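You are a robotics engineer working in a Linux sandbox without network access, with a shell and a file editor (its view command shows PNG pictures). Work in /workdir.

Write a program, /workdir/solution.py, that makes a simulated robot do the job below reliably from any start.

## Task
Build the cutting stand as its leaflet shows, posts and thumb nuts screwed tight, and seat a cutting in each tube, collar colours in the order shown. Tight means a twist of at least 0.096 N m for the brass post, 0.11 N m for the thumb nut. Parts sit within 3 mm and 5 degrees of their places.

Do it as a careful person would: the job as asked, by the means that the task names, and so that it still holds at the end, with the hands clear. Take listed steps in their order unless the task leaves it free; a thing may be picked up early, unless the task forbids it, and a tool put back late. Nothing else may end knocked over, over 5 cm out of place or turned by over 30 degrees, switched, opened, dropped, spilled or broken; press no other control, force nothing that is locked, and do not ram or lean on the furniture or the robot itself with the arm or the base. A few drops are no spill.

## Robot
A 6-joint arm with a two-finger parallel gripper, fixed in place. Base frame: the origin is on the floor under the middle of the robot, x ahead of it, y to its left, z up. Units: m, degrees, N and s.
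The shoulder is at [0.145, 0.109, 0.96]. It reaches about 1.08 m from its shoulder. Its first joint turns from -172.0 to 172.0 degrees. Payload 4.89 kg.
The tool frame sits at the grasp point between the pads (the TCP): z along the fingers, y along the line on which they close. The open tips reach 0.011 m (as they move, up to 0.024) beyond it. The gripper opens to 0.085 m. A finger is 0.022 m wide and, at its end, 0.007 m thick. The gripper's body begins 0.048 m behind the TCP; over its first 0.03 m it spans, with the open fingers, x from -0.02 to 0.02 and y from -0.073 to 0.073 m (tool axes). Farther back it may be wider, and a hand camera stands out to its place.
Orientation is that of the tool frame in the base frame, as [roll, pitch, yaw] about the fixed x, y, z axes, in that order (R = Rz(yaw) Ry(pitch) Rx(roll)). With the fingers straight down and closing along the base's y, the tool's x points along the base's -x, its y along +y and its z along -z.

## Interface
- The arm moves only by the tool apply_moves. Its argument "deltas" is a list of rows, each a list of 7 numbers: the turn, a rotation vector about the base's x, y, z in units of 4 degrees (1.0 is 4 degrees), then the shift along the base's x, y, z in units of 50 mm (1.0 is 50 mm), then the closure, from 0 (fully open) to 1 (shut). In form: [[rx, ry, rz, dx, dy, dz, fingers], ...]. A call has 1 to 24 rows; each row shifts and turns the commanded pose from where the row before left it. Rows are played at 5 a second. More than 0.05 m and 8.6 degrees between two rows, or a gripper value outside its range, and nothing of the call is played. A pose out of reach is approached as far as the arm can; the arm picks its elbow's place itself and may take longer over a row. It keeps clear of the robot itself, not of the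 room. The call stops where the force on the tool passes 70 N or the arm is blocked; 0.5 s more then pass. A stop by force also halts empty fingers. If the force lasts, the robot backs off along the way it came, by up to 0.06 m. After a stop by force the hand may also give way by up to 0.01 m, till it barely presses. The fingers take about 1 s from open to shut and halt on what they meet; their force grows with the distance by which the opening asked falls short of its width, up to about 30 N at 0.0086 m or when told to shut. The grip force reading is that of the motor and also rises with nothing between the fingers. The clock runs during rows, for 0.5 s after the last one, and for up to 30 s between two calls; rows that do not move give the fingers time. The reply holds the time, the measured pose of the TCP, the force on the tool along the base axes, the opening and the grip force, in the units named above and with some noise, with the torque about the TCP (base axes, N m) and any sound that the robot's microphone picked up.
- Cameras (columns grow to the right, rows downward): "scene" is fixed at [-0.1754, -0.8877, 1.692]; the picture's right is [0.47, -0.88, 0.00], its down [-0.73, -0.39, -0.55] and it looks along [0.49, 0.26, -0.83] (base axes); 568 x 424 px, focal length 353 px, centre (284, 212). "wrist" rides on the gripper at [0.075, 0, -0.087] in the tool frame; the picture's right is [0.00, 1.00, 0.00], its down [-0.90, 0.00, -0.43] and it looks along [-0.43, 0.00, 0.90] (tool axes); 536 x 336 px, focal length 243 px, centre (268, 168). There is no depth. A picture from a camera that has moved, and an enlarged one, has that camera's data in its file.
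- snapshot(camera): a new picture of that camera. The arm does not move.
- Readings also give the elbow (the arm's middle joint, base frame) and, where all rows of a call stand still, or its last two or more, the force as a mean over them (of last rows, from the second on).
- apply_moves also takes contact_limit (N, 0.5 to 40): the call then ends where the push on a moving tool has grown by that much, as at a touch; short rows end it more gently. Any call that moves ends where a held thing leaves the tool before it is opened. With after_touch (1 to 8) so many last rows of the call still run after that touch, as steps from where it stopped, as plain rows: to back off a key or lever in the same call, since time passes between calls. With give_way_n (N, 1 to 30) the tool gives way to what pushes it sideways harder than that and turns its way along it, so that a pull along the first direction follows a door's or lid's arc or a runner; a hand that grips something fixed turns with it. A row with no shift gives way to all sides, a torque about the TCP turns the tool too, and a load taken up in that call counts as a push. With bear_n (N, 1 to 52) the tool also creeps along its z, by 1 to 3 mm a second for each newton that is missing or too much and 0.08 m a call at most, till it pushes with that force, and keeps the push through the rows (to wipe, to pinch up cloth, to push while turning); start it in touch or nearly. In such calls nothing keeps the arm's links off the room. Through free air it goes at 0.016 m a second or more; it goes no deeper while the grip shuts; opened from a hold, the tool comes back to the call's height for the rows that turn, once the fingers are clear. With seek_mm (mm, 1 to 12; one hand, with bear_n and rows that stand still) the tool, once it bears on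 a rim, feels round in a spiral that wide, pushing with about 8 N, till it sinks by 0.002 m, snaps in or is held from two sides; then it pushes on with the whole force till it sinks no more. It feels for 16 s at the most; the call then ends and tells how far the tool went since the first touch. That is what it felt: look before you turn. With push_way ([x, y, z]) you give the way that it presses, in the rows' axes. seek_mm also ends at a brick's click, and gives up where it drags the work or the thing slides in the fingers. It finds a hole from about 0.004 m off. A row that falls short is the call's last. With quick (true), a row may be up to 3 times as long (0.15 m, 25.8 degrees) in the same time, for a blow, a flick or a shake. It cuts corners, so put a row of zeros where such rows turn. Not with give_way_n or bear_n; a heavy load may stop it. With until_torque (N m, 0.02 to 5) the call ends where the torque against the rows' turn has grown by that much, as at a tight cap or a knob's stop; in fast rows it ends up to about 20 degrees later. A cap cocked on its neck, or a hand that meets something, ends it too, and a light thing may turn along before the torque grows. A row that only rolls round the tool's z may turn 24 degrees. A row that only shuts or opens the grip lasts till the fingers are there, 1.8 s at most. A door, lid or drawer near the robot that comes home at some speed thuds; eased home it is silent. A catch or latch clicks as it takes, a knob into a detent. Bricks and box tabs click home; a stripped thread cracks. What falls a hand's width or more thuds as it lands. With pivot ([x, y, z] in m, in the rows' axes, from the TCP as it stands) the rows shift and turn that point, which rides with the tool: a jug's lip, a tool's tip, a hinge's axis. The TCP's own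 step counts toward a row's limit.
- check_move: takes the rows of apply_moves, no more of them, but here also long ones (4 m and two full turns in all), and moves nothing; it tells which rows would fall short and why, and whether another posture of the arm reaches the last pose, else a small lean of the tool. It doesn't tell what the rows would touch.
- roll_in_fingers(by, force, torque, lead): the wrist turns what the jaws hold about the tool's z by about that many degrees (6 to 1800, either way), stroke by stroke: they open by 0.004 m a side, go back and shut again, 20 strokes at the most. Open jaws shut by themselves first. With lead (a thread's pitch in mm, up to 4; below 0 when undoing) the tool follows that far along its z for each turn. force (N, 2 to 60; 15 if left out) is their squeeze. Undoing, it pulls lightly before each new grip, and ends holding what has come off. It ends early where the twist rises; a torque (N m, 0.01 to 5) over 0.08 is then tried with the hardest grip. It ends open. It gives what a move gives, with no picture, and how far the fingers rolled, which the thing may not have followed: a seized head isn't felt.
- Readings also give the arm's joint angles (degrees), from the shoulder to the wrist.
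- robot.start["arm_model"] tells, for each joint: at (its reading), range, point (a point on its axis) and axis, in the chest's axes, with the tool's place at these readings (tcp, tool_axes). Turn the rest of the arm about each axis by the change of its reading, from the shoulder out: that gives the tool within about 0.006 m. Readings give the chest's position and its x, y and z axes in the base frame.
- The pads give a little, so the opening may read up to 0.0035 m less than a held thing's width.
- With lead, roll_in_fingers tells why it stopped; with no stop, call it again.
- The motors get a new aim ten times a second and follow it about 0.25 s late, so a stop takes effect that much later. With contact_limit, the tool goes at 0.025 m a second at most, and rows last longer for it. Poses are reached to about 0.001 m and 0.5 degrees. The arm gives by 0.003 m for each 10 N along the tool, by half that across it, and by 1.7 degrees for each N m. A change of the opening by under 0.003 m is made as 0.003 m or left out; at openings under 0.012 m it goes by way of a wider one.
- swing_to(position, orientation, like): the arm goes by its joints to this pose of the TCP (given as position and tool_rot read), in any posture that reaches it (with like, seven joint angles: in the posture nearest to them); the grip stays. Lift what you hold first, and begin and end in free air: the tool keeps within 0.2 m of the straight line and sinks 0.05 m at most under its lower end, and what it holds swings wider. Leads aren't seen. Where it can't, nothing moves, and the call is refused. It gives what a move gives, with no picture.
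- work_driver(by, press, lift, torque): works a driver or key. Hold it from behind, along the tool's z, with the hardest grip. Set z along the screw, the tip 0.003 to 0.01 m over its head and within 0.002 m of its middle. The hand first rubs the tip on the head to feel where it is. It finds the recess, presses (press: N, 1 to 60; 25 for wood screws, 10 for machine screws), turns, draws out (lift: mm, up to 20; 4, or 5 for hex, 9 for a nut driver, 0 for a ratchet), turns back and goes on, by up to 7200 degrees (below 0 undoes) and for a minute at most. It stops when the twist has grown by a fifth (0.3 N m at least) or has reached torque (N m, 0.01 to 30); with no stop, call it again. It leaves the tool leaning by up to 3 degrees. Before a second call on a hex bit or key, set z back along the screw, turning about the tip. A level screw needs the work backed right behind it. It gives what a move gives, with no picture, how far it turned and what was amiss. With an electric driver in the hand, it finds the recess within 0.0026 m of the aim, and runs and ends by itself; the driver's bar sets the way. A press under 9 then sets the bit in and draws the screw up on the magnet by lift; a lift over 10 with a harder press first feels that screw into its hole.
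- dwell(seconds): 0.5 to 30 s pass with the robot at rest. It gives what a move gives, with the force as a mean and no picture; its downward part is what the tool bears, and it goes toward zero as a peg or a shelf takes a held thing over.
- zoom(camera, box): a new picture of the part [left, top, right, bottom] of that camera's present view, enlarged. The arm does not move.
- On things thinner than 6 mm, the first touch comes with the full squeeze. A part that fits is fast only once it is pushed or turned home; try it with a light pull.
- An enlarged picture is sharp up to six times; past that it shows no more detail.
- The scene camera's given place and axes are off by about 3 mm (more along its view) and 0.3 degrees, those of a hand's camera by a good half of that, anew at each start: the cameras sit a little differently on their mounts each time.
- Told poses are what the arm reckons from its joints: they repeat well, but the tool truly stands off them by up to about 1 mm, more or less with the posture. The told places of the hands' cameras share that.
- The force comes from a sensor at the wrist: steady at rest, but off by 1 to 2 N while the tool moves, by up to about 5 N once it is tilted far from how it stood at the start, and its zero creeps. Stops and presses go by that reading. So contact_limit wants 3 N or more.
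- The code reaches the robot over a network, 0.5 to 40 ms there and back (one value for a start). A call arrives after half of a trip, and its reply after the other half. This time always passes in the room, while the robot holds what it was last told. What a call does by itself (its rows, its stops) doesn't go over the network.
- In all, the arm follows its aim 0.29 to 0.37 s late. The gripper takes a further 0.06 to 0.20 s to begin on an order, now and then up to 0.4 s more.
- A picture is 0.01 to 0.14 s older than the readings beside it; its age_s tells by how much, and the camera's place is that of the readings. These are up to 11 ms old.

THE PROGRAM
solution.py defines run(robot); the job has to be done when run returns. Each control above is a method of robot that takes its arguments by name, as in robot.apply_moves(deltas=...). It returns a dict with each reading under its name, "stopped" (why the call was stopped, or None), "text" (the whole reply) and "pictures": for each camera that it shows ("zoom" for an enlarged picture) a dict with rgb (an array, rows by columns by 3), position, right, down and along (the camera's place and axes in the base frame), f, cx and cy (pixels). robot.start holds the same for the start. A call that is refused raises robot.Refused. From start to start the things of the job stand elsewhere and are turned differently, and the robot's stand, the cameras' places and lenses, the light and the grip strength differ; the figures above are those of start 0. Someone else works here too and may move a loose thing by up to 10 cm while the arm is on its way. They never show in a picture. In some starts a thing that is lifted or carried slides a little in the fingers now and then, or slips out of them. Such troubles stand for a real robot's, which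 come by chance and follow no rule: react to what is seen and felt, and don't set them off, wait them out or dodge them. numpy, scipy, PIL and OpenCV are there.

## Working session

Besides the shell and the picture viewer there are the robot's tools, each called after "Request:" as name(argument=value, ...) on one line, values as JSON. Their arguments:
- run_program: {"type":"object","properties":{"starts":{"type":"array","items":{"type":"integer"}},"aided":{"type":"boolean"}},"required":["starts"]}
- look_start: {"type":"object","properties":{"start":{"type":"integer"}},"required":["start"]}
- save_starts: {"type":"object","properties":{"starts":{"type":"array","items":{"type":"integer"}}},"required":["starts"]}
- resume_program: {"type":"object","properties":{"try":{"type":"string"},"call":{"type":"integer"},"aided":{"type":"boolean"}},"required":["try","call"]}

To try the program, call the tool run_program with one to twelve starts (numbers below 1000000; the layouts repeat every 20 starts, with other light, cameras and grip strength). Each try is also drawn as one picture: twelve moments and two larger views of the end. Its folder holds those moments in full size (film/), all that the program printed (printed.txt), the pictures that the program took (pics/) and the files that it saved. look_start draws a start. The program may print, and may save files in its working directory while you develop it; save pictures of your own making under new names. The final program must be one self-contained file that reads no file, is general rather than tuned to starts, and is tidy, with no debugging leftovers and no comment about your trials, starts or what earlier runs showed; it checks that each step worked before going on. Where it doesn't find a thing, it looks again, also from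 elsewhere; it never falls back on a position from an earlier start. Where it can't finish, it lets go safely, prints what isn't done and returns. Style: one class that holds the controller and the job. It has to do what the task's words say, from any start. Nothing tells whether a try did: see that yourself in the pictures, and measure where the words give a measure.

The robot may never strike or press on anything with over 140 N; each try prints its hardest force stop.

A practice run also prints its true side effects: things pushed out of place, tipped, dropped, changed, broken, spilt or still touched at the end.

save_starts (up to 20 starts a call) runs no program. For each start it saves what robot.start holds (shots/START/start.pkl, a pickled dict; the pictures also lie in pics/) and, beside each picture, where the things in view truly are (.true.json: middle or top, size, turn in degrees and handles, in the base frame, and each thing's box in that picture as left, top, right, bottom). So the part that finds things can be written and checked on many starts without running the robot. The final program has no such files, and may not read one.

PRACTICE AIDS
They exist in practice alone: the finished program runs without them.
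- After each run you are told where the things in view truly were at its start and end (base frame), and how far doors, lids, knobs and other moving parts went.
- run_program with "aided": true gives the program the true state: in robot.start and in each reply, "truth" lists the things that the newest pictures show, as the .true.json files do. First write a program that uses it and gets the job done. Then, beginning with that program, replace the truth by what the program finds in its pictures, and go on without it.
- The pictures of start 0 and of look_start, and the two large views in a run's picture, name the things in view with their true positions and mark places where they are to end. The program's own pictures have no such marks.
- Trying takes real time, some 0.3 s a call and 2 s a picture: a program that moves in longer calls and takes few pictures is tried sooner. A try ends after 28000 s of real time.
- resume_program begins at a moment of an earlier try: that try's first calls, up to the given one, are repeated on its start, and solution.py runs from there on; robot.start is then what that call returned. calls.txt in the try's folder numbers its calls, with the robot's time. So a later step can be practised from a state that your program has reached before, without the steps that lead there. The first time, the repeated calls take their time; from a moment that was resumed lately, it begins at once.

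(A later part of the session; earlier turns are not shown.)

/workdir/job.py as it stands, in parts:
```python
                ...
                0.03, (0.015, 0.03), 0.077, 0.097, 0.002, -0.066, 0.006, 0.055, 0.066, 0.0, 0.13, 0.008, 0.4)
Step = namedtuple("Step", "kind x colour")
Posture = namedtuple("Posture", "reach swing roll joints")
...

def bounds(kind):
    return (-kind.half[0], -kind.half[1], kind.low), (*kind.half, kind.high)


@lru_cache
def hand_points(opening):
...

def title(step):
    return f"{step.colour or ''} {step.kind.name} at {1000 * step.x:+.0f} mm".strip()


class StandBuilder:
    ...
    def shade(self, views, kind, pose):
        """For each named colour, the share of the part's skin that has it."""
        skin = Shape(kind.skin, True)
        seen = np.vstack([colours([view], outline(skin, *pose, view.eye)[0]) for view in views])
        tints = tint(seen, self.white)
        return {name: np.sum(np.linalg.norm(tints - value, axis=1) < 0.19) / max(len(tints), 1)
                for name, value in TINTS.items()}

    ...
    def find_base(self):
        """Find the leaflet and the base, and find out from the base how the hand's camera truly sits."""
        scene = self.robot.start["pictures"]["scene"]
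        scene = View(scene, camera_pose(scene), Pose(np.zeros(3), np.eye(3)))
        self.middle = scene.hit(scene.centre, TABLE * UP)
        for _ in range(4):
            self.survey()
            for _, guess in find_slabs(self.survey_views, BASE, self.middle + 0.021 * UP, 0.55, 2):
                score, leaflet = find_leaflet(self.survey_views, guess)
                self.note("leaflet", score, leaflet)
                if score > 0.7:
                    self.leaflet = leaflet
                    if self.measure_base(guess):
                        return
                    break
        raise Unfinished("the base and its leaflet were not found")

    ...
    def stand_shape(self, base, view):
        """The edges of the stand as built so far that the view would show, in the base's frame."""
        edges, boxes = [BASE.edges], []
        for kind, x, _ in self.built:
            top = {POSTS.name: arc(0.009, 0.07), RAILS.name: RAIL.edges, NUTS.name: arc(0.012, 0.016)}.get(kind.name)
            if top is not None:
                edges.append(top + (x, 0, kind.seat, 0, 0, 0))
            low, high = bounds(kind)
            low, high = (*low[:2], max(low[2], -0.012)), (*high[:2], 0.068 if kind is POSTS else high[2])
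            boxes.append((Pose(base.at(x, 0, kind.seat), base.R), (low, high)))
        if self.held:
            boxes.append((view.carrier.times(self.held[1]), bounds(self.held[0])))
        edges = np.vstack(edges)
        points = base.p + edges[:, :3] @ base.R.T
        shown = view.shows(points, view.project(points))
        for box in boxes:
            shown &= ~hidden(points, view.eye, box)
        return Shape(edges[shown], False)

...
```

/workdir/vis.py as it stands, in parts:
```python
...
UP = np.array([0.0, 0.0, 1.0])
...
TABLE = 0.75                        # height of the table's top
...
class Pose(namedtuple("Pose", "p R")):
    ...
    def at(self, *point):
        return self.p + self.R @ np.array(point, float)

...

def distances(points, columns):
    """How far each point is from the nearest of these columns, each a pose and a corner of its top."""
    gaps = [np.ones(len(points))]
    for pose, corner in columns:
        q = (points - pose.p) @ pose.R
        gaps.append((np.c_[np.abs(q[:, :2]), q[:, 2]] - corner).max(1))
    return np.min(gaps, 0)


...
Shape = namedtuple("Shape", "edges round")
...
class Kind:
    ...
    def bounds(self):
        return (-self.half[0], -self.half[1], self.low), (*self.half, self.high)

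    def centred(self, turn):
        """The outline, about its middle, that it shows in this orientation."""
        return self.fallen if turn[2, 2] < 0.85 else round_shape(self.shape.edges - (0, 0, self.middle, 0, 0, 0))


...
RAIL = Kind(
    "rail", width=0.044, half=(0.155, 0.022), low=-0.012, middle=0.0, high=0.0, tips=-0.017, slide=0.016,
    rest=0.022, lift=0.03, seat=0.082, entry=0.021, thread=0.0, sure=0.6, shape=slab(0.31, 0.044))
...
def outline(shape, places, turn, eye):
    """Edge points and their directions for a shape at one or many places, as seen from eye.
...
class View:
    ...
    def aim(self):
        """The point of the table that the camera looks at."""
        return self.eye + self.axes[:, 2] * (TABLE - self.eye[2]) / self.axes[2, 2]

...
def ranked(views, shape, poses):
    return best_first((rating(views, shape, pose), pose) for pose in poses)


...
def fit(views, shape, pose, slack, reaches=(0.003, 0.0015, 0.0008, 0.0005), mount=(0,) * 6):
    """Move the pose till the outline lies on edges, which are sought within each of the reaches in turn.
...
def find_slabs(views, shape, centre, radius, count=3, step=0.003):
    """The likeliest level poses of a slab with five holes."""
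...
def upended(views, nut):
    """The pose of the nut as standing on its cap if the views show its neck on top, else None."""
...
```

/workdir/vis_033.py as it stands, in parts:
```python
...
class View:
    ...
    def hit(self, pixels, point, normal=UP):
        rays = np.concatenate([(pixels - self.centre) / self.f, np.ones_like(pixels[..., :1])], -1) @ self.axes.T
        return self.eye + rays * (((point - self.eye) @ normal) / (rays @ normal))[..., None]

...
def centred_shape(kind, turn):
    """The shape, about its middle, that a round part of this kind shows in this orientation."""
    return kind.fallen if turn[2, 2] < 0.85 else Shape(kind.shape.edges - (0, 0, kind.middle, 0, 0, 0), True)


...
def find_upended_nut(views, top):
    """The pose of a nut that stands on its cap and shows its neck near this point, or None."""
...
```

```bash
cd /workdir && sed -n 421,780p job.py
```

```text
    def measure_stand(self):
        """Take the stand's pose anew from a close look at each of its ends."""
        ends = []
        for x in STUDS:
            for view in self.look(self.base.at(0.8 * x, 0, 0.04), self.across(), 0.24, 14, 0.09):
                score, pose = self.fit_stand(view, self.base)
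                ends += [pose.at(x, 0, 0)] * (score > 0.6)
        if len(ends) == 2:
            self.base = Pose(np.mean(ends, 0), spin("z", bearing(ends[1] - ends[0])))
        self.note("measured", len(ends), self.base)

    def check_stand(self):
        """Look at the stand from its side, follow it if it has been moved, and return the view."""
        for attempt, aside in enumerate((0, 0, 0.11, -0.11, 0.11, -0.11)):
            for view in self.look(self.base.at(aside, 0, 0.04), np.roll(self.across(), -(attempt // 4)),
                                  0.34 if attempt else 0.28, 14, 1 if attempt else 0.12):
                guesses = [self.base]
                if attempt:
                    turns = [self.base.turned(yaw).R for yaw in range(-36, 37, 3)]
                    guesses += [pose for _, pose in find_turned([view], self.stand_shape(self.base, view), self.base.p,
                                                                0.13, 0.004, turns, (0.005, 0.005, 0, 0, 0, 0.03), 4)]
                score, pose = max((self.fit_stand(view, guess) for guess in guesses), key=lambda item: item[0])
                self.note("stand", score, pose)
                if score > 0.6:
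                    if max(np.linalg.norm(pose.at(x, 0, 0) - self.base.at(x, 0, 0)) for x in STUDS) > 0.0025:
                        self.base = pose
                        self.measure_stand()
                    return view
        raise Unfinished("the stand is no longer to be seen")

    def comfort(self, base):
        """The least margin of reach or of room that the upright hand has in screwing on this base."""
        hands = [Pose(base.at(x, 0, z), tool(heading)) for x in STUDS for z in (0.064, 0.135) for heading in range(0, 360, 30)]
        return min(min(self.posture(hand).reach, self.room(hand)) for hand in hands)

    def free_table(self, points):
        """Whether the survey shows bare table, or the base itself, at all these points."""
        for point in points:
            if not self.on_stand(point):
                seen = colours(self.survey_views, point[None]) / self.white
                if not len(seen) or np.median(seen.max(1)) > 0.4:
                    return False
        return True

    def bring_base_within_reach(self):
        """Slide the base by the least that lets the hand work upright over all of it."""
        if self.comfort(self.base) > 0:
            return
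        rim = np.r_[BASE.edges[80::3, :3] * (1.03, 1.15, 1)] - 0.021 * UP
        options = []
        for distance, way, turn in product(np.arange(0, 0.046, 0.015), range(-60, 61, 20), range(-24, 25, 4)):
            pose = Pose(self.base.p - distance * spin("z", self.azimuth(self.base.p) + way)[:, 0],
                        spin("z", turn) @ self.base.R)
            options.append((distance + abs(turn) / 600 - 10 * min(self.comfort(pose) - 0.004, 0), pose))
        goal = next((pose for _, pose in sorted(options, key=lambda item: item[0])
                     if self.free_table(pose.p + rim @ pose.R.T)), self.base)
        self.note("slide", self.comfort(self.base), self.comfort(goal), self.base, goal)
        self.check_stand()
        holds = [Pose(np.array([x, 0, 0.002]), tool(heading, lean)) for x in (0, -0.04, 0.04) for lean in (0, 15)
                 for heading in (0, 180)]
        for hold in holds:
            start = self.base.times(hold)
            if all(self.feasible(hand) for hand in (start, start.raised(0.03), goal.times(hold))):
                self.fingers = 0.0
                self.travel(start.raised(0.03))
                self.settle(start.raised(0.025))
                if not self.feel(start.p[2]) and self.grip(0) > 0.07:
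                    self.play([goal.times(hold)])
                    self.base = self.hand.times(hold.inverse())
                    self.base = Pose(np.r_[self.base.p[:2], goal.p[2]], spin("z", self.base.yaw))
                self.grip(0.085)
                self.shift(0.03 * UP)
                break
        self.check_stand()

    # Taking a part

    def amid_things(self, points, margin=0.1):
        """Whether the points lie between the stand, the leaflet's foot and where the parts wait, or near by."""
        corners = [self.base.at(x, 0, 0) for x in STUDS] + [self.leaflet.p] + [pose.p for _, pose in self.homes]
        faces = ConvexHull(np.array(corners)[:, :2]).equations
        return (points[..., :2] @ faces[:, :2].T + faces[:, 2]).max(-1) < margin

    def candidates(self, kind, colour):
        """Where the last survey shows such parts, the nearest first."""
        key = kind.name, colour
        if key not in self.stock:
            centre = np.r_[self.middle[:2], self.base.p[2] + kind.rest]
            found = [item for item in self.search(self.survey_views, kind, centre, 0.55, colour, 0.003)
                     if not self.on_stand(item[1].p)]
            if kind is TUBES:
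                found.sort(key=lambda item: not self.amid_things(item[1].p))
            self.note("stock", key, [(round(score, 2), pose.p) for score, pose in found])
            wanted = 1 if colour else sum(step.kind is kind and step not in self.built for step in self.steps)
            self.stock[key] = sorted((pose for _, pose in found[:wanted]),
                                     key=lambda pose: np.linalg.norm(pose.p - self.root))
            self.stock[key] += [pose for _, pose in found[wanted:wanted + 2]]
        return self.stock[key]

    def find_row(self):
        """The way that the row of cuttings runs, away from the robot; their leaves stand across it."""
        for _ in range(3):
            places = np.array([pose.p for colour in COLLARS for pose in self.candidates(CUTTINGS, colour)[:1]])
            for a, b in permutations(places, 2):
                way = unit(b - a)
                if way @ (a - self.root) > 0 and np.sum(np.abs(np.cross(places - a, way)[:, 2]) < 0.006) > 3:
                    inline = places[np.abs(np.cross(places - a, way)[:, 2]) < 0.006]
                    line = np.linalg.svd(inline - inline.mean(0))[2][0]
                    self.row = bearing(line * np.sign(line @ way))
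                    return
            self.survey()
        raise Unfinished("the row of cuttings was not found")

    def take_stock(self):
        """Note where all the parts wait."""
        self.find_row()
        for (kind, colour), count in Counter((step.kind, step.colour) for step in self.steps[::-1]).items():
            self.homes += [(kind, pose.turned(self.row * (kind is not RAILS))) for pose in self.candidates(kind, colour)[:count]]
        self.waiting, self.first_views = list(self.homes), self.survey_views

    def grasps(self, step, pose):
        """The poses in which the hand can take the part and also put it in its place, the plainest first."""
        kind, azimuth = step.kind, self.azimuth(pose.p)
        if kind is RAILS:
            ways = [(pose.yaw + flip, sign * lean, x) for lean in range(0, 36, 5)
                    for x in (0, -0.025, 0.025, -0.05, 0.05) for flip, sign in product((180, 0), (1, -1))]
        elif kind is CUTTINGS:
            ways = [(pose.yaw + flip, sign * lean, 0) for lean in range(0, 16, 3)
                    for flip, sign in product((90, -90), (1, -1))]
        else:
            ways = [(azimuth + (0, 60, -60)[self.misses % 3], 0, 0)]
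            ways += [(azimuth + flip, lean * sign, 0) for lean in range(0, 31, 4) for flip, sign in ((0, 1), (150, -1))]
        for heading, lean, x in ways:
            turn = tool(heading, lean)
            tips = pose.at(x, 0, kind.tips + 0.011 * abs(turn[2, 0]))
            hand = Pose(tips - 0.024 * turn[:, 2], turn)
            if (self.feasible(hand) and self.feasible(hand.raised(max(kind.lift, kind.high - kind.tips + 0.012)))
                    and self.placings(step, hand.inverse().times(pose))):
                yield hand

    def refine(self, views, kind, pose):
        """The pose close to this one that suits all the views best, and its rating in the last of them."""
        if kind is RAILS:
            pose = fit(views, RAIL, pose, (0.003, 0.003, 0, 0, 0, 0.02))
        else:
            pose = Pose(next((found.p for _, found in find_upright(views, kind.shape, pose.p, 0.008, 1, 0.001)), pose.p),
                        pose.R)
        return rating(views[-1:], kind.shape, pose), pose

    def close_up(self, kind, pose):
        return self.picture(pose.at(0, 0, kind.high / 2), 0.17 if kind is RAILS else 0.052)

    def take(self, step, guess):
        """Look closely at the part, close the fingers on it and lift it; tells whether they hold it."""
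        kind, azimuth = step.kind, self.azimuth(guess.p)
        self.fingers = closure(kind.width + (0.012 if kind is CUTTINGS else 0.02))
        if kind is CUTTINGS:
            guess = Pose(guess.p, spin("z", self.base.yaw if self.on_stand(guess.p) else self.row))
        headings = guess.yaw + np.array([0, 180, 90, -90]) if kind is CUTTINGS else azimuth + np.array([50, 0, -50, -100])
        views = self.look(guess.p + kind.high / 2 * UP, headings, 0.22, 22, 0.17 if kind is RAILS else 0.06)
        found = self.search(views, kind, guess.p, 0.2 if kind is RAILS else 0.026, step.colour) if views else []
        self.note("close", kind, *(found[0] if found else ()))
        if not found or found[0][0] < kind.sure or kind is NUTS and find_upended_nut(views, found[0][1].at(0, 0, 0.02)):
            return False
        seen = found[0][1] if kind is RAILS else Pose(found[0][1].p, guess.R)
        hand, drop = next(self.grasps(step, seen), None), kind.high - kind.tips + 0.01
        if hand is None or not self.travel(hand.raised(drop), 2):
            return False
        score, pose = self.refine(views + [self.close_up(kind, seen)], kind, seen)
        self.note("over", kind, score, pose)
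        if score < kind.sure - 0.08 or not self.seize(kind, pose, pose.times(seen.inverse().times(hand)), drop):
            return False
        self.shift(kind.lift * UP, rest=2)
        self.check_hold()
        return True

    def seize(self, kind, pose, hand, drop):
        """Come down by drop to this pose of the hand and close on the part; tells whether the fingers hold it."""
        self.settle(hand.raised(drop))
        if self.feel(hand.p[2]):
            hand = self.hand.raised(0.001) if self.hand.p[2] < hand.p[2] + 0.004 + 0.005 * (kind is RAILS) else None
        if hand is not None:
            self.settle(hand)
            inside = self.hand.inverse().times(pose)
            width = self.grip(SQUEEZE if kind is CUTTINGS else 0)
            self.note("grip", kind, width, self.reply["finger_force"], self.reply["ft_force"])
            if self.reply["finger_force"] > 3 if kind is CUTTINGS else abs(width - kind.width) < 0.003:
                off_centre = inside.at(0, 0, kind.tips)[1]
                self.held, self.source = (kind, Pose(inside.p - (0, off_centre, 0), inside.R)), pose
                self.waiting = [item for item in self.waiting if np.linalg.norm(item[1].p - pose.p) > 0.02]
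                return True
            self.grip(kind.width + 0.012)
        self.note("missed", kind, self.hand.p, self.reply["ft_force"], self.reply["torque"])
        self.misses += 1
        self.shift(drop * UP)
        return False

    def shows_leaves(self, view, pose):
        stem = np.array([pose.at(0, 0, z) + y * self.hand.R[:, 1] for y in (-0.003, 0, 0.003)
                         for z in np.linspace(0.03, 0.05, 12)])
        tints = np.vstack([tint(colours([view], stem), self.white), np.ones((1, 3))]).astype(np.float32)
        hue, strength, _ = cv2.cvtColor(tints[None], cv2.COLOR_RGB2HSV)[0].T
        return np.mean((strength > 0.3) & (np.abs(hue - 32) > 26)) > 0.33

    def check_hold(self):
        """Make sure that the part is still in the fingers, and follow it if it has slid or tilted in them."""
        kind, inside = self.held
        pose = self.hand.times(inside)
        loose = kind is CUTTINGS and self.reply["finger_force"] < 2.5
        half = max(kind.high / 2, 0.028) * (2 if loose or inside.tilt < 143 else 1)
        view = self.picture(pose.at(0, 0, kind.high / 2), 0.17 if kind is RAILS else half)
        if self.reply["grip_width"] < 0.003 or loose and not self.shows_leaves(view, pose):
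            self.note("lost", kind, self.reply["grip_width"])
            self.held = None
            raise Slipped
        shape = SQUEEZED_COLLAR if kind is CUTTINGS and not loose else kind.shape
        axis, across = pose.R[:, 2], self.hand.R[:, int(abs(inside.R[1, 2]) < 0.5)]
        pads = Pose(pose.at(0, 0, kind.tips + 0.006), np.c_[np.cross(across, axis), across, axis])
        shape = Shape(shape.edges - (0, 0, kind.tips + 0.006, 0, 0, 0), shape.round)
        slides, guesses = np.arange(-0.003, 0.04 if loose else kind.slide, 0.0007), []
        for tilt in range(-12, 13, 3) if kind is RAILS else (0,):
            turn = pads.R @ spin("y", tilt)
            places = pads.p - slides[:, None] * turn[:, 2]
            guesses.append(Pose(places[likeness([view], shape, places, turn, 0.0005).argmax()], turn))
        same = rating([view], shape, fit([view], shape, pads, (0.0005, 0.0005, 0.0005, 0, 0, 0), (0.0015, 0.0007)))
        score, moved = ranked([view], shape, [fit([view], shape, guess, (0.0003, 0.0005, 0.002, 0, 0.03 * (kind is RAILS), 0))
                                              for _, guess in ranked([view], shape, guesses)[:3]])[0]
        change = pads.inverse().times(moved)
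        adopt = score > max(same + 0.12, 0.5) and (abs(change.p[2]) > 0.002 or abs(change.R[0, 2]) > 0.025)
        self.note("held", kind, same, score, change.p * 1000, float(np.degrees(change.R[0, 2])), "ADOPT" if adopt else "-", pose)
        if adopt:
            pose = moved.times(pads.inverse().times(pose))
            self.held = kind, self.hand.inverse().times(pose)

    def fetch(self, step):
        for attempt in range(4):
            stock = self.candidates(step.kind, step.colour)
            while stock:
                if self.take(step, stock.pop(0)):
                    return
            if attempt and self.rescue(step, self.survey_views, self.middle, 0.55):
                return
            self.survey()
        raise Unfinished(f"the {title(step)} could not be picked up")

    def let_go(self, kind):
        self.held = None
        self.grip(kind.width + (0.008 if kind is CUTTINGS else 0.014))
        self.shift(-(kind.high - kind.tips + 0.015) * self.hand.R[:, 2], rest=2)

    # Getting a fallen part back

    def look_round(self, point, distance, half):
        headings = self.azimuth(point) + np.array([90, 0, -90, 180, 45, -45])
        return self.look(point, headings, distance, 20, half, 4)

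    def without_parts(self, view):
        """A copy of the view that does not show the known parts, nor what lies behind them."""
        view = copy(view)
        for kind, pose in self.parts():
            rim = (np.array(list(product(*zip(*bounds(kind))))) if kind is RAILS else
                   np.vstack([arc(kind.width / 2 + 0.002, z)[:, :3] for z in (0, 2 * kind.middle)]))
            rim = pose.p + rim @ pose.R.T
            view.hide(rim, view.eye[2] - rim[:, 2].max())
        return view

    def coloured_places(self, step, views, centre, radius):
        """The places around the centre where the views show the part's colour anew and no known part stands."""
        wanted = TINTS[step.colour or ("glass" if step.kind is TUBES else "brass")]
        grid = np.array([floor_grid(np.r_[centre[:2], TABLE + z], radius, 0.004) for z in np.arange(0.009, 0.135, 0.006)])
        now, before = (patchiness(pictures, self.white, wanted, grid) for pictures in (views, self.first_views))
        best = np.argsort(-now)[:60000]
        places = grid.reshape(-1, 3)[best]
        places = places[np.argsort(1.5 * before[best].clip(0) * ~self.vacated(places) - now[best])]
        sheet = (places - self.leaflet.p) @ self.leaflet.R
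        free = (np.abs(sheet[:, 0]) > 0.21) | (sheet[:, 2] > 0.006)
        return places[free & self.amid_things(places, 0.25)][:1000 + int(8000 * radius)]

    def occupied(self, points):
        return distances(points, [(pose, (kind.width / 2, kind.width / 2, kind.high))
                                  for kind, pose in self.parts() if kind is not RAILS]) < 0.006

    def vacated(self, points):
        return distances(points, [(pose, (0.025, 0.025, kind.high)) for kind, pose in self.homes
                                  if kind is not RAILS and not self.occupied(pose.p[None])]) < 0

    def has_fallen(self, views, step, pose, score):
        """Whether this sighting is no known part, has the part's colour and was not there at first."""
        kind, middle = step.kind, Pose(pose.at(0, 0, step.kind.middle), pose.R)
        before = rating(self.first_views, centred_shape(kind, pose.R), middle)
        return ((before < 0.55 * score or self.vacated(middle.p[None])) and not self.occupied(middle.p[None])
                and self.has_colour(views, kind, pose, step.colour))

    def sightings(self, step, views, centre, radius):
        """Where the views may show the step's part, at any height and tilt, with ratings, the best first."""
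        kind = step.kind
        if kind is RAILS:
            guesses = [pose for z in (0.012, 0.03, 0.05, 0.075, 0.104)
                       for _, pose in find_slabs(views, RAIL, np.r_[centre[:2], TABLE + z], radius + 0.15, 1)]
            return ranked(views, RAIL, [fit(views, RAIL, guess, (0.005, 0.005, 0.01, 0.05, 0.1, 0.03),
                                            (0.012, 0.008, 0.005, 0.003, 0.0015, 0.0008)) for guess in guesses])
        views = [self.without_parts(view) for view in views]
        places = self.coloured_places(step, views, centre, radius)
        if kind is POSTS:
            places = np.vstack([places, places[places[:, 2] > TABLE + 0.06] - kind.middle * UP])
        found = find_tumbled(views, kind, places, 2 + int(16 * radius))
        return [(score, pose) for score, pose in found if self.has_fallen(views, step, pose, score)]

    def examine(self, step, guess):
        """The pose of the step's part from close looks near the guess, or None if it is not there."""
        kind = step.kind
        centre = guess.at(0, 0, kind.middle)
        self.fingers = 0.0
        views = self.look_round(centre, 0.22, 0.19 if kind is RAILS else 0.03 + 0.45 * (kind.high - kind.low))
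        found = self.sightings(step, views, centre, 0.04) if len(views) > 1 else []
        self.note("examined", kind, *(found[0] if found else ()))
        if not found or found[0][0] < {POSTS: 0.6, RAILS: 0.6, TUBES: 0.42}.get(kind, 0.5):
            return None
        pose = found[0][1]
        if kind is NUTS:
            return find_upended_nut(views, pose.at(0, 0, kind.middle) + kind.middle * UP) or pose
        if kind is TUBES and pose.tilt > 45:
            self.note("ends", mouth_rating(views, pose), mouth_rating(views, pose.flipped(kind.middle)))
            return max(pose, pose.flipped(kind.middle), key=lambda tube: mouth_rating(views, tube))
        return pose

    def holds(self, kind, pose, leans, spots=()):
        """The poses in which the hand can close on the fallen part, each with the part's pose turned so that
        the fingers close along its y: at these spots of its length, or else with its foot left free to go in."""
        upended, opening = pose.tilt > 160, kind.width + 0.012
        floor = max(lowest(kind.fallen, pose.at(0, 0, kind.middle), pose.R), TABLE)
        banks = (0, 12, -12, 22, -22) if spots and abs(pose.tilt - 90) < 25 and kind is not POSTS else (0,)
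        headings = range(0, 360, 30) if upended else [bearing(pose.R[:, 2])]
        for bank, lean, spot, heading, flip in product(banks, leans, spots or [kind.tips + 0.015], headings, (0, 180)):
            level = spin("z", heading) @ spin("y", 180 if upended else pose.tilt)
            part, point = Pose(pose.p, level @ spin("z", bank)), pose.at(0, 0, spot)
            turn = part.R @ level.T @ tool(heading, lean) @ spin("z", flip)
            hand = Pose(point - turn @ (0.011 * np.clip(-2 * turn[2, 0], -1, 1), 0, 0.024), turn)
            tips = min(hand.at(x, y * (opening / 2 + 0.007), 0.024)[2] for x in (-0.011, 0.011) for y in (-1, 1))
            depth = min(tips - floor - 0.0015, 0.0135)
            hand = Pose(hand.p + depth * part.R @ level.T @ -UP / np.cos(np.radians(bank)), turn)
            if not spots:
                foot = min(part.inverse().at(*hand.at(x, 0, 0.024))[2] for x in (-0.011, 0.011))
                hand = Pose(hand.p + (kind.tips - foot) * part.R[:, 2], turn)
            if depth > 0.002 and self.open_to(hand, opening):
                yield hand, part

    def pinches(self, pose):
        """The holds on a lying cutting by the two faces of its collar, just above the stem."""
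        for bank, side in product(sorted(range(-36, 37, 6), key=abs) if abs(pose.tilt - 90) < 30 else (), (1, -1)):
            part = Pose(pose.p, spin("ZYZ", [bearing(pose.R[:, 2]), pose.tilt, bank]))
            hand = part.times(Pose(np.array([-0.0275, 0, 0.002]), np.array([[0, 0, 1], [side, 0, 0], [0, side, 0]])))
            if self.open_to(hand, 0.03):
                yield hand, part

    def open_to(self, hand, opening):
        """Whether the hand can come straight down to this pose with its fingers this far open."""
        return (self.feasible(hand) and self.feasible(hand.raised(0.08))
                and all(self.clearance(hand.raised(z), opening) > 0 for z in (0, 0.03, 0.06)))
```

```bash
cd /workdir && sed -n 781,1100p job.py; cat hooks.py; cat x2.py
```

```text
    def final_holds(self, step, pose):
        """The holds on the fallen part with which it can be set upright in its place."""
        if step.kind is RAILS:
            part = Pose(pose.p, spin("ZY", [pose.yaw, -np.degrees(np.arcsin(pose.R[2, 0]))]))
            return ((hand, part) for hand in self.grasps(step, part) if self.clearance(hand.raised(0.008), 0.056) > 0)
        leans = sorted((0, -15, -30, -38, -45, -52), key=lambda lean: max(-lean, abs(pose.tilt + lean)))
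        return ((hand, part) for hand, part in self.holds(step.kind, pose, leans)
                if self.placings(step, hand.inverse().times(part)))

    def bed(self, step, inside):
        """A pose on the bare table in which a part held like this can be laid for a final hold, or None."""
        kind = step.kind
        outskirts = np.array(list(product([0], (-0.022, 0, 0.022), np.arange(kind.low - 0.015, kind.high + 0.02, 0.012))))
        spots = floor_grid(np.r_[self.base.p[:2], TABLE + kind.width / 2], 0.24, 0.02).reshape(-1, 3)
        spots = sorted(spots[self.amid_things(spots, 0.02)], key=lambda spot: np.linalg.norm(spot - self.base.p))
        for spot, heading in product(spots, range(0, 360, 20)):
            turn = spin("z", heading) @ spin("y", 90)
            bed = Pose(spot - kind.middle * turn[:, 2], turn)
            ground, hand = bed.p + outskirts @ turn.T - kind.width / 2 * UP, bed.times(inside.inverse())
            strays = (Pose(bed.at(0, y, z), turn) for y, z in product((-0.005, 0.005), repeat=2))
            if (not any(map(self.on_stand, ground)) and self.open_to(hand.raised(0.008), kind.width + 0.014)
                    and self.free_table(ground[::2]) and all(next(self.final_holds(step, stray), None) for stray in strays)):
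                return bed
        return None

    def pick_up(self, kind, hand, part):
        """Take the fallen part with this hold and lift it clear; tells whether the fingers hold it."""
        self.fingers = closure(0.03 if abs(hand.R[:, 1] @ part.R[:, 2]) > 0.9 else kind.width + 0.012)
        if not (self.travel(hand.raised(0.15)) and not self.feel(hand.p[2] + 0.04) and self.seize(kind, part, hand, 0.04)):
            return False
        if self.shift(0.1 * (part.R[:, 2] if part.tilt < 45 else UP), stride=0.005, contact_limit=8):
            self.play([hand], stride=0.005, contact_limit=5)
            self.let_go(kind)
        return bool(self.held)

    def passing_holds(self, kind, pose):
        """The holds on the fallen part with which it can be laid flat on the table."""
        spots = [kind.middle] + [kind.middle * share for share in (1.6, 0.4) if kind in (POSTS, TUBES)]
        holds = chain(self.holds(kind, pose, (0, -15, 15, -30, 30, -45, 45), spots),
                      self.pinches(pose) if kind is CUTTINGS else ())
        return ((hand, part) for hand, part in holds if hand.R[:, 2] @ part.R[:, 0] > 0.65)

    def lay_down(self, pose):
        """Lower the held part into this pose and let it go."""
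        kind, inside = self.held
        hand = pose.times(inside.inverse())
        self.travel(hand.raised(0.14))
        if not self.feel(hand.p[2] + 0.01):
            self.feel(hand.p[2] - 0.005, 3, 0.0015)
        self.let_go(kind)

    def retrieve(self, step, pose):
        """Take the fallen part near this pose so that it can go into its place; tells whether it is held."""
        kind, failed = step.kind, 0
        for _ in range(6):
            pose = self.examine(step, pose)
            if pose is None:
                break
            if kind is not RAILS and pose.tilt < 7:
                self.take(step, Pose(pose.p, np.eye(3)))
            elif (failed < 2 or kind is RAILS) and (holds := list(islice(self.final_holds(step, pose), failed + 1))):
                self.note("final hold", kind, 180 - holds[-1][0].tilt)
                self.pick_up(kind, *holds[-1])
            elif kind is not RAILS and (holds := list(islice(self.passing_holds(kind, pose), failed + 1))):
                hand, part = holds[-1]
                bed = self.bed(step, hand.inverse().times(part))
                self.note("bed", kind, bed and bed.p, bed and bearing(bed.R[:, 2]), 180 - hand.tilt)
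                if bed and self.pick_up(kind, hand, part):
                    self.lay_down(bed)
                    pose, failed = bed, -1
            else:
                break
            if self.held:
                return True
            failed += 1
        return False

    def rescue(self, step, views, centre, radius):
        """Look for the step's part, however it lies, and take it; tells whether it is held."""
        found = self.sightings(step, views, centre, radius)
        self.note("sighted", [(round(score, 2), pose.p.round(3), round(pose.tilt)) for score, pose in found])
        guesses = []
        for score, pose in sorted(found, key=lambda item: -item[0] - 0.15 * self.amid_things(item[1].p)):
            if score > 0.28 and all(np.linalg.norm(pose.at(0, 0, step.kind.middle) - other.at(0, 0, step.kind.middle)) > 0.03
                                    for other in guesses):
                guesses.append(pose)
        return any(self.retrieve(step, pose) for pose in guesses[:4])

    def rescue_near(self, step, point):
        """Take the step's part from around this point, or else look over the whole work area anew."""
        point = np.r_[point[:2], TABLE + 0.03]
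        if not self.rescue(step, self.look_round(point, 0.36, 0.21), point, 0.25):
            self.survey()

    # Putting a part in its place

    def placings(self, step, inside, slack=0.0):
        """The poses of the hand that have a part held like this in its seat, the best first."""
        kind, own = step.kind, bearing(inside.R.T[:, 1]) - 90
        yaws = {RAILS: (0, 180), TUBES: (0, 180, 90, -90), CUTTINGS: (90, -90)}.get(kind, (90, -90, 0, 180))
        steep = inside.tilt < 143 and kind is not RAILS
        if steep:
            yaws = [side + aside for aside in (0, 15, -15, 30, -30, 45, -45) for side in (90, -90)] * (inside.tilt > 124)
        hands = [self.seat(step).turned(yaw - own).times(inside.inverse()) for yaw in yaws]
        hands = [hand for hand in hands if all(self.feasible(hand.raised(z), slack) for z in (0, kind.entry + 0.022))]
        if steep:
            return [hand for hand in hands if self.clearance(hand) > -slack]
        return sorted(hands[:2], key=lambda hand: abs(self.posture(hand).roll + 70 * bool(kind.thread)))

    def over_seat(self, step):
        for hand in self.placings(step, self.held[1], 0.005):
            return hand
        raise Unfinished(f"the place of the {title(step)} is out of reach")

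    def start_thread(self):
        """Turn the held post or nut while pressing it on; tells whether it then withstands a light pull."""
        start = self.hand
        turns = [start.swung(start.times(self.held[1]).p, -8 * k) for k in range(1, 21)]
        turns = list(takewhile(lambda hand: self.feasible(hand) and (hand.tilt > 143 or self.clearance(hand) > 0), turns))
        self.play([start] * 3 + turns, bear_n=5, give_way_n=1, push_way=[0, 0, -1])
        height = self.hand.p[2]
        self.feel(height + 0.006, 6, 0.001)
        self.note("started", self.hand.p[2] - height, self.reply["ft_force"], self.reply["joint angles"][-1])
        if self.hand.p[2] < height + 0.002:
            return True
        self.play([hand.raised(0.004) for hand in turns[::-1] + [start]])
        return False

    def insert(self, step):
        """Bring the held part over its place and lower it in; tells whether it went in and bears there."""
        kind = step.kind
        self.check_stand()
        self.check_hold()
        if not self.travel(self.over_seat(step).raised(kind.entry + 0.022), 2):
            return False
        self.check_hold()
        hand = self.over_seat(step)
        down = hand.p[2] + kind.thread
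        self.settle(hand.raised(kind.entry + 0.008))
        for attempt in range(4):
            if attempt < 2:
                touched = (self.hand.p[2] > down + 0.016 and self.feel(down + 0.012, 5 + 4 * attempt)
                           or self.feel(down - 0.009, 4 + 4 * attempt, 0.002))
            else:
                self.play([], 3, bear_n=8, seek_mm=2 * attempt, push_way=[0, 0, -1])
            self.note("lowered", kind, attempt, self.hand.p - hand.p, self.reply["ft_force"], bool(touched))
            height = self.hand.p[2] - down
            if kind is CUTTINGS and self.reply["finger_force"] < 2.5 and height < 0.02:
                return True
            if not touched or height < (-0.0028 if kind.thread else -0.007):
                break
            if height < (0.0055 if attempt else 0.0018) and (not kind.thread or self.start_thread()):
                return True
        self.shift((hand.p[2] + kind.entry + 0.02 - self.hand.p[2]) * UP)
        self.measure_stand()
        return False

    def is_tight(self):
        """Twist the gripped post or nut a little further; tells whether it resists as it must."""
        twists = []
        for _ in range(14):
            self.play([Pose(self.hand.p, spin("z", -0.6) @ self.hand.R)], 2)
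            twists.append(self.reply["torque"][2])
            if twists[-1] > TIGHT:
                break
        self.note("twist", twists)
        return twists[-1] > TIGHT

    def screw(self, step):
        """Turn the post or nut that sits on its thread down till it is tight."""
        kind, seat = step.kind, self.seat(step)
        hand = Pose(seat.raised(kind.tips + 0.024 + kind.thread).p, tool(bearing(self.hand.R[:, 1]) - 90))
        gripped, self.held = self.held, None
        if not gripped or self.hand.R[2, 2] > -0.9995 or abs(self.hand.p[2] - hand.p[2]) > 0.0025:
            if gripped:
                self.let_go(kind)
            self.fingers = closure(kind.width + 0.014)
            over = hand.raised(kind.high - kind.tips + 0.008)
            if np.linalg.norm(over.p - self.hand.p) > 0.06:
                self.travel(over)
            self.settle(over)
            self.feel(hand.p[2])
        for _ in range(7):
            stopped = self.call("roll_in_fingers", by=1440, force=15, torque=0.2, lead=1.0)
            self.note("rolled", kind, self.reply["fingers rolled"], bool(stopped), self.hand.p - seat.p)
            if stopped and abs(self.grip(0) - kind.width) > 0.003:
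                raise Slipped
            if stopped and self.is_tight():
                return
        raise Unfinished(f"the {title(step)} does not come tight")

    def offset(self, step, views):
        """How far from its seat the views show the step's part, or None if they do not show it there."""
        kind, seat = step.kind, self.seat(step)
        pose = fit(views, kind.shape, seat, (0.002, 0.002, 0, 0, 0, 0.02 * (kind is RAILS)), (0.002, 0.001, 0.0005))
        score = rating(views, kind.shape, pose) * self.has_colour(views, kind, pose, step.colour)
        if kind is not RAILS:
            score, pose = max([(score, pose)] + [(other - 0.06, place) for other, place in
                                                 self.search(views, kind, seat.p, 0.008, step.colour, 0.001)],
                              key=lambda item: item[0])
        self.note("placed", kind, score, pose, (pose.p - seat.p) * 1000)
        return np.linalg.norm(pose.p - seat.p) if score > (0.47 if kind is CUTTINGS else 0.38) else None

    def inspect(self, step):
        """Look at the step's seat from several sides; the least offset seen, or None for an empty seat."""
        offsets = []
        self.check_stand()
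        for heading, slant in product(self.across()[:2], (48, 24)):
            views = self.look(self.seat(step).at(0, 0, step.kind.middle + 0.02 * (step.kind is TUBES)),
                              heading + np.array([45, -45, 20, -20]), 0.22, slant, 0.17 if step.kind is RAILS else 0.055, 2)
            offset = self.offset(step, views) if views else None
            if offset is not None:
                offsets.append(offset)
                if offset < IN_PLACE:
                    break
        return min(offsets, default=None)

    def finish(self, step):
        """Fasten and release the part that has gone into its seat; tells whether it sits as it should."""
        if step.kind.thread:
            self.screw(step)
        self.let_go(step.kind)
        offset = self.offset(step, [self.close_up(step.kind, self.seat(step))])
        if offset is None or offset > IN_PLACE:
            offset = self.inspect(step)
        if offset is not None and offset < IN_PLACE:
            return True
        if step.kind.thread:
            raise Unfinished(f"the {title(step)} is tight but not seen in its place")
        if offset is None or not self.take(step, self.seat(step)):
            self.rescue_near(step, self.seat(step).p)
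        return False

    def recover(self, step):
        """After a slip: go on with the part if it is still held, else look where it may have come down.

        Tells whether it has dropped into its seat.
        """
        if self.held:
            self.play([], 3)
            if not step.kind.thread and np.linalg.norm(self.hand.times(self.held[1]).p - self.seat(step).p) < 0.006:
                return True
            self.check_hold()
            if self.placings(step, self.held[1], 0.005):
                return False
            self.lay_down(self.source)
        self.fingers = closure(step.kind.width + 0.02)
        point = self.hand.p
        over_seat, over_source = (np.linalg.norm((point - pose.p)[:2]) < 0.04 for pose in (self.seat(step), self.source))
        if over_seat and self.inspect(step) is not None:
            return True
        if not (over_source and self.source.tilt < 1 and self.take(step, self.source)):
            self.rescue_near(step, point)
        return False

    def mount_part(self, step, slipped=False):
        for _ in range(14):
            try:
                seated = slipped and self.recover(step)
                slipped = False
                if not seated and not self.held:
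                    self.fetch(step)
                if (seated or self.insert(step)) and self.finish(step):
                    self.built.append(step)
                    return
            except Slipped:
                self.note("SLIPPED", step.kind, self.hand.p)
                slipped = True
        raise Unfinished(f"the {title(step)} does not go into its place")

    # The job

    def build(self):
        self.play([self.eased(self.hand)])
        self.find_base()
        self.find_front()
        order = self.read_order()
        for kind, places in ((POSTS, STUDS), (RAILS, (0.0,)), (NUTS, STUDS), (TUBES, WELLS)):
            self.steps += [Step(kind, x, None) for x in places]
        cuttings = [Step(CUTTINGS, x, colour) for x, colour in zip(WELLS, order)]
        self.steps += cuttings
        self.take_stock()
        self.bring_base_within_reach()
        for step in self.steps:
            self.mount_part(step)
        view = self.check_stand()
        for step in cuttings:
            offset = self.offset(step, [view])
            if offset is None or offset > IN_PLACE:
                offset = self.inspect(step)
            if offset is None or offset > IN_PLACE:
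                self.built.remove(step)
                self.stock[CUTTINGS.name, step.colour] = [self.seat(step)]
                self.mount_part(step)

    def withdraw(self):
        """Put a held part back where it came from, and take the hand clear."""
        try:
            if self.held:
                self.lay_down(self.source)
        except (Slipped, Unfinished):
            self.held = None
        self.grip(self.reply["grip_width"] + 0.012)
        self.play([self.eased(Pose(np.r_[self.hand.p[:2], z], self.hand.R)) for z in (CLEAR + 0.03, CLEAR + 0.1)
                   if z > self.hand.p[2]])

    def work(self):
        try:
            self.build()
            print("The stand is built and the five cuttings are seated.")
        except (Unfinished, Slipped, self.robot.Refused) as trouble:
            left = [title(step) for step in self.steps if step not in self.built]
            print(f"Not finished: {trouble}. Not done: {', '.join(left) if self.steps else 'everything'}.")
        self.withdraw()

    def note(self, *items):
        pass


import sys, pickle, traceback, time
np.set_printoptions(precision=4, suppress=True, linewidth=200)
NAMES = {"post": ("post", 0.0455), "thumb nut": ("nut", 0.008), "rail": ("rail", -0.006), "tube": ("glass", 0.0525), "cutting": ("cutting", -0.007)}


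class Dev(StandBuilder):
    def __init__(self, robot):
        self.n = 0; self.truth = []; self.log = open("log.txt", "w", buffering=1); self.views = []; self.states = {}
        super().__init__(robot)

    def call(self, control, **a):
        self.n += 1
        robot, me = self.robot, self
        class Spy:
            def __getattr__(s, name):
                def f(**a):
                    r = getattr(robot, name)(**a)
                    if r.get("pictures"): me.truth = r.get("truth") or []
                    odd = {k: str(r[k])[:70] for k in ("stopped", "heard", "the tool went since the first touch") if r.get(k)}
                    if "contact_limit" in a and "left" not in odd.get("stopped", "") or name == "roll_in_fingers": odd.pop("stopped", None)
                    if odd or "reach" in r["text"]: print("   !", me.n, name, odd, "REACH" if "reach" in r["text"] else "", r.get("position"), r.get("ft_force"), r.get("grip_width"), file=me.log)
                    return r
                return f
        self.robot = Spy()
        try:
            return super().call(control, **a)
        finally:
            self.robot = robot

    def picture(self, point, half):
        v = super().picture(point, half); v.n = self.n
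        self.views.append(dict(n=self.n, pic=self.reply["pictures"]["zoom"], hand=tuple(self.hand), w=self.reply["grip_width"], truth=self.truth, mount=tuple(self.mount),
                               held=self.held and (self.held[0].name, tuple(self.held[1])), base=self.base and tuple(self.base), white=self.white, built=[(s.kind.name, s.x, s.colour) for s in self.built]))
        return v

    def mount_part(self, step, slipped=False):
        self.save()
        super().mount_part(step, slipped)

    def recover(self, step):
        self.save(step)
        return super().recover(step)

    def save(self, step=None):
        P = lambda p: p and tuple(p); S = lambda s: (s.kind.name, s.x, s.colour)
        self.states[self.n] = dict(base=P(self.base), leaflet=P(self.leaflet), mount=P(self.mount), source=P(self.source), white=self.white, middle=self.middle, row=self.row, root=self.root, lens=self.lens, fingers=self.fingers,
            steps=[S(s) for s in self.steps], built=[S(s) for s in self.built], homes=[(k.name, P(p)) for k, p in self.homes], waiting=[(k.name, P(p)) for k, p in self.waiting], surveys=self.surveys,
            stock={k: [P(p) for p in v] for k, v in self.stock.items()}, held=self.held and (self.held[0].name, P(self.held[1])), slipped=step and S(step), survey=[v.n for v in self.survey_views], first=[v.n for v in self.first_views], reply={k: v for k, v in self.reply.items() if k not in ("pictures", "truth")})
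        print(self.n, "STATE", len(self.built), "slipped" if step else "", file=self.log)

    def note(self, *items):
        out = []; kind = next((i for i in items if isinstance(i, Kind)), None)
        for i in items:
            if isinstance(i, Kind): out.append(i.name)
            elif isinstance(i, Pose):
                out.append(f"{i.p} yaw {i.yaw:.1f} tilt {i.tilt:.1f}" + (f" way {bearing(i.R[:, 2]):.0f}" if i.tilt > 14 else ""))
                name, h = NAMES[kind.name] if kind else ("base", -0.005)
                ts = [t for t in self.truth if name in t["name"]]
                if ts and items[0] not in ("leaflet", "slide"):
                    c = i.at(0, 0, h); t = min(ts, key=lambda t: np.linalg.norm(c - t["centre"]))
                    e = (c - t['centre']) * 1000
                    if items[0] == "held": e = e @ self.hand.R
                    out.append(f"ERR {e.round(1)} tyaw {t['yaw']} ttilt {t['tilt']}")
                    if items[0] == "held": out.append(f"w {self.reply['grip_width']}")
            elif isinstance(i, float): out.append(f"{i:.3f}")
            elif isinstance(i, np.ndarray) and np.abs(i).max() > 0.3 and items[0] in ("held", "placed", "base"): out.append(str(i.round(1)))
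            else: out.append(str(i))
        print(self.n, self.reply["time"], *out, file=self.log)


KINDS = {k.name: k for k in (POSTS, NUTS, RAILS, TUBES, CUTTINGS)}


def restore(cls, robot, folder, n):
    st = pickle.load(open(f"/workdir/runs/{folder}/states.pkl", "rb"))[n]
    E = {e["n"]: e for e in pickle.load(open(f"/workdir/runs/{folder}/views.pkl", "rb"))}
    b = cls.__new__(cls); P = lambda p: p and Pose(*p); S = lambda s: Step(KINDS[s[0]], *s[1:])
    b.n = n; b.truth = []; b.log = open("log.txt", "w", buffering=1) if robot else sys.stdout; b.states = {}; b.robot = robot; b.reply = dict(st["reply"]); b.misses = 0
    for k in ("base", "leaflet", "mount", "source"): setattr(b, k, P(st[k]))
    for k in ("white", "middle", "row", "root", "lens", "fingers", "surveys"): setattr(b, k, st[k])
    b.steps, b.built = [S(s) for s in st["steps"]], [S(s) for s in st["built"]]
    b.homes, b.waiting = ([(KINDS[k], P(p)) for k, p in st[key]] for key in ("homes", "waiting"))
    b.stock = {k: [P(p) for p in v] for k, v in st["stock"].items()}; b.held = st["held"] and (KINDS[st["held"][0]], P(st["held"][1]))
    b.views = [E[k] for k in st["survey"]]; b.survey_views = [View(e["pic"], Pose(*e["hand"]), b.mount, e["w"]) for e in b.views]
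    for v, e in zip(b.survey_views, b.views): v.n = e["n"]
    b.first_views = []
    for k in st.get("first", list(E)[:6]):
        e = E[k]; v = View(e["pic"], Pose(*e["hand"]), b.mount, e["w"]); v.n = k; b.first_views.append(v); b.views.append(e)
    b.slipped = st["slipped"] and S(st["slipped"])
    return b


def go(b, job=None):
    try:
        (job or b.work)()
        print(b.n, "calls", b.reply["time"], "s", round(time.process_time()), "cpu")
    except Exception as e:
        traceback.print_exc(file=b.log); print("CRASH", repr(e), len(b.built), b.n)
    b.call("snapshot", camera="scene"); print("TRUTH", [(t["name"], t.get("centre"), t.get("yaw"), t.get("tilt")) for t in b.truth], file=b.log)
    pickle.dump(b.views, open("views.pkl", "wb")); pickle.dump(b.states, open("states.pkl", "wb"))


def run(robot):
    go(Dev(robot))


class Clumsy(Dev):
    """Dev only: lets parts go on the way, to exercise the rescue."""
    plan = {}
    def insert(self, step):
        i = self.steps.index(step)
        f = self.plan.pop(i, None)
        if f == "off":
            kind, inside = self.held
            a = self.rng.uniform(0, 6.28)
            self.base = Pose(self.base.p + 0.0021 * np.array([np.cos(a), np.sin(a), 0]), self.base.R)
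            self.check_stand, keep = (lambda: None), self.base
            try:
                return super().insert(step)
            finally:
                del self.check_stand
                if self.base is keep: self.base = Pose(self.base.p - 0.0021 * np.array([np.cos(a), np.sin(a), 0]), self.base.R)
        if f is not None:
            way = (self.seat(step).p - self.hand.p) * [1, 1, 0]
            self.travel(self.eased(Pose(np.r_[(self.hand.p + f * way - 0.05 * unit(way))[:2], self.cruise(self.hand.R)], self.hand.R)))
            held, self.held, shut = self.held, None, self.fingers
            self.fingers = closure(step.kind.width + 0.012)
            self.play([self.eased(Pose(self.hand.p + 0.08 * unit(way), self.hand.R))], 5, stride=0.03); self.fingers = shut; self.play([], 10)
            self.held = held
            self.note("DROPPED", step.kind, f, self.hand.p)
            raise Slipped
        return super().insert(step)


def run(robot):
    b = Clumsy(robot)
    b.rng = rng = np.random.default_rng(int(abs(robot.start["position"][0]) * 1e4) + SEED)
    b.plan = {int(rng.choice(group)): float(rng.uniform(0.3, 0.95)) for group in GROUPS}
    go(b)
```

```bash
cd /workdir && python - <<'EOF'
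import re
s = open("job_033.py").read()
head_end = s.index("Step = namedtuple(")
s = "# The robot\n\n" + s[head_end:]
def rep(a, b, n=1):
    global s
    assert s.count(a) >= 1, a
    assert n == 0 or s.count(a) == n, (a, s.count(a))
    s = s.replace(a, b)
# old shapes
rep("find_slabs(views, RAIL,", "find_slabs(views, kind.shape,", 0)
rep("fit(views, RAIL,", "fit(views, kind.shape,", 0)
rep("ranked(views, RAIL,", "ranked(views, kind.shape,", 0)
rep("RAIL.edges", "RAIL.shape.edges")
for a, b in (("POSTS", "POST"), ("RAILS", "RAIL"), ("NUTS", "NUT"), ("TUBES", "TUBE"), ("CUTTINGS", "CUTTING")):
    s = re.sub(rf"\b{a}\b", b, s)
rep('''def bounds(kind):
    return (-kind.half[0], -kind.half[1], kind.low), (*kind.half, kind.high)


''', "")
i, j = s.index("def distances("), s.index("def title(")
s = s[:i] + s[j:]
rep("bounds(kind)", "kind.bounds", 0)
rep("bounds(self.held[0])", "self.held[0].bounds")
rep("centred_shape(kind, pose.R)", "kind.centred(pose.R)")
rep('''        skin = Shape(kind.skin, True)
''', "")
rep("outline(skin,", "outline(kind.skin,")
rep("scene.hit(scene.centre, TABLE * UP)", "scene.aim()")
rep("find_upended_nut(views, found[0][1].at(0, 0, 0.02))", "upended(views, found[0][1])")
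rep("find_upended_nut(views, pose.at(0, 0, kind.middle) + kind.middle * UP)", "upended(views, pose)")
rep("143", "STEEP", 0)
open("job.py", "w").write(s)
EOF
grep -n "0\.024\|0\.011" job.py; awk 'length > 120 {print FILENAME": "FNR": "length}' job.py vis.py; grep -n "def find_upended_nut" -A10 vis_033.py
```

```text
32:                                    (-0.012, 0.014, y + 0.028), (0.0, 0.011, y + 0.011), (0.024, 0.011, y + 0.007)])
34:                     for z in np.arange(0.024, -0.19, -0.008) for u in (-1, 0, 1)
112:        margins = np.r_[np.interp(points[:, 2], [-0.05, 0.024], [0.007, 0.0005]), [0.065] * 4]
149:        return CLEAR - min((self.load() @ turn.T)[:, 2].min(), -0.024)
306:                for view in self.look(base.at(0, -0.0375, -0.011), base.yaw + np.array([90, 65, 115]), distance, 35, 0.06):
308:                                                               for z in (-0.008, -0.011, -0.014)]))
513:            tips = pose.at(x, 0, kind.tips + 0.011 * abs(turn[2, 0]))
514:            hand = Pose(tips - 0.024 * turn[:, 2], turn)
716:            hand = Pose(point - turn @ (0.011 * np.clip(-2 * turn[2, 0], -1, 1), 0, 0.024), turn)
717:            tips = min(hand.at(x, y * (opening / 2 + 0.007), 0.024)[2] for x in (-0.011, 0.011) for y in (-1, 1))
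721:                foot = min(part.inverse().at(*hand.at(x, 0, 0.024))[2] for x in (-0.011, 0.011))
910:        hand = Pose(seat.raised(kind.tips + 0.024 + kind.thread).p, tool(bearing(self.hand.R[:, 1]) - 90))
job.py: 31: 126
job.py: 105: 124
job.py: 111: 123
job.py: 306: 123
job.py: 321: 122
job.py: 411: 127
job.py: 496: 128
job.py: 524: 121
job.py: 537: 121
job.py: 604: 125
job.py: 608: 129
job.py: 648: 122
job.py: 751: 122
job.py: 760: 125
job.py: 767: 123
job.py: 822: 125
job.py: 841: 121
job.py: 857: 124
job.py: 948: 123
job.py: 987: 121
400:def find_upended_nut(views, top):
401-    """The pose of a nut that stands on its cap and shows its neck near this point, or None."""
402-    for _, neck in find_upright(views, NECK, top, 0.006, 1, 0.001):
403-        neck = fit(views, NECK, neck, (0.002, 0.002, 0.002, 0, 0, 0), (0.002, 0.001, 0.0005))
404-        if rating(views, NECK, neck) > 0.42:
405-            return neck.flipped(0)
406-    return None
407-
408-
409-def patchiness(views, white, wanted, grid):
410-    """How well the views agree on a patch of the wanted tint at each of the grid's places."""
```

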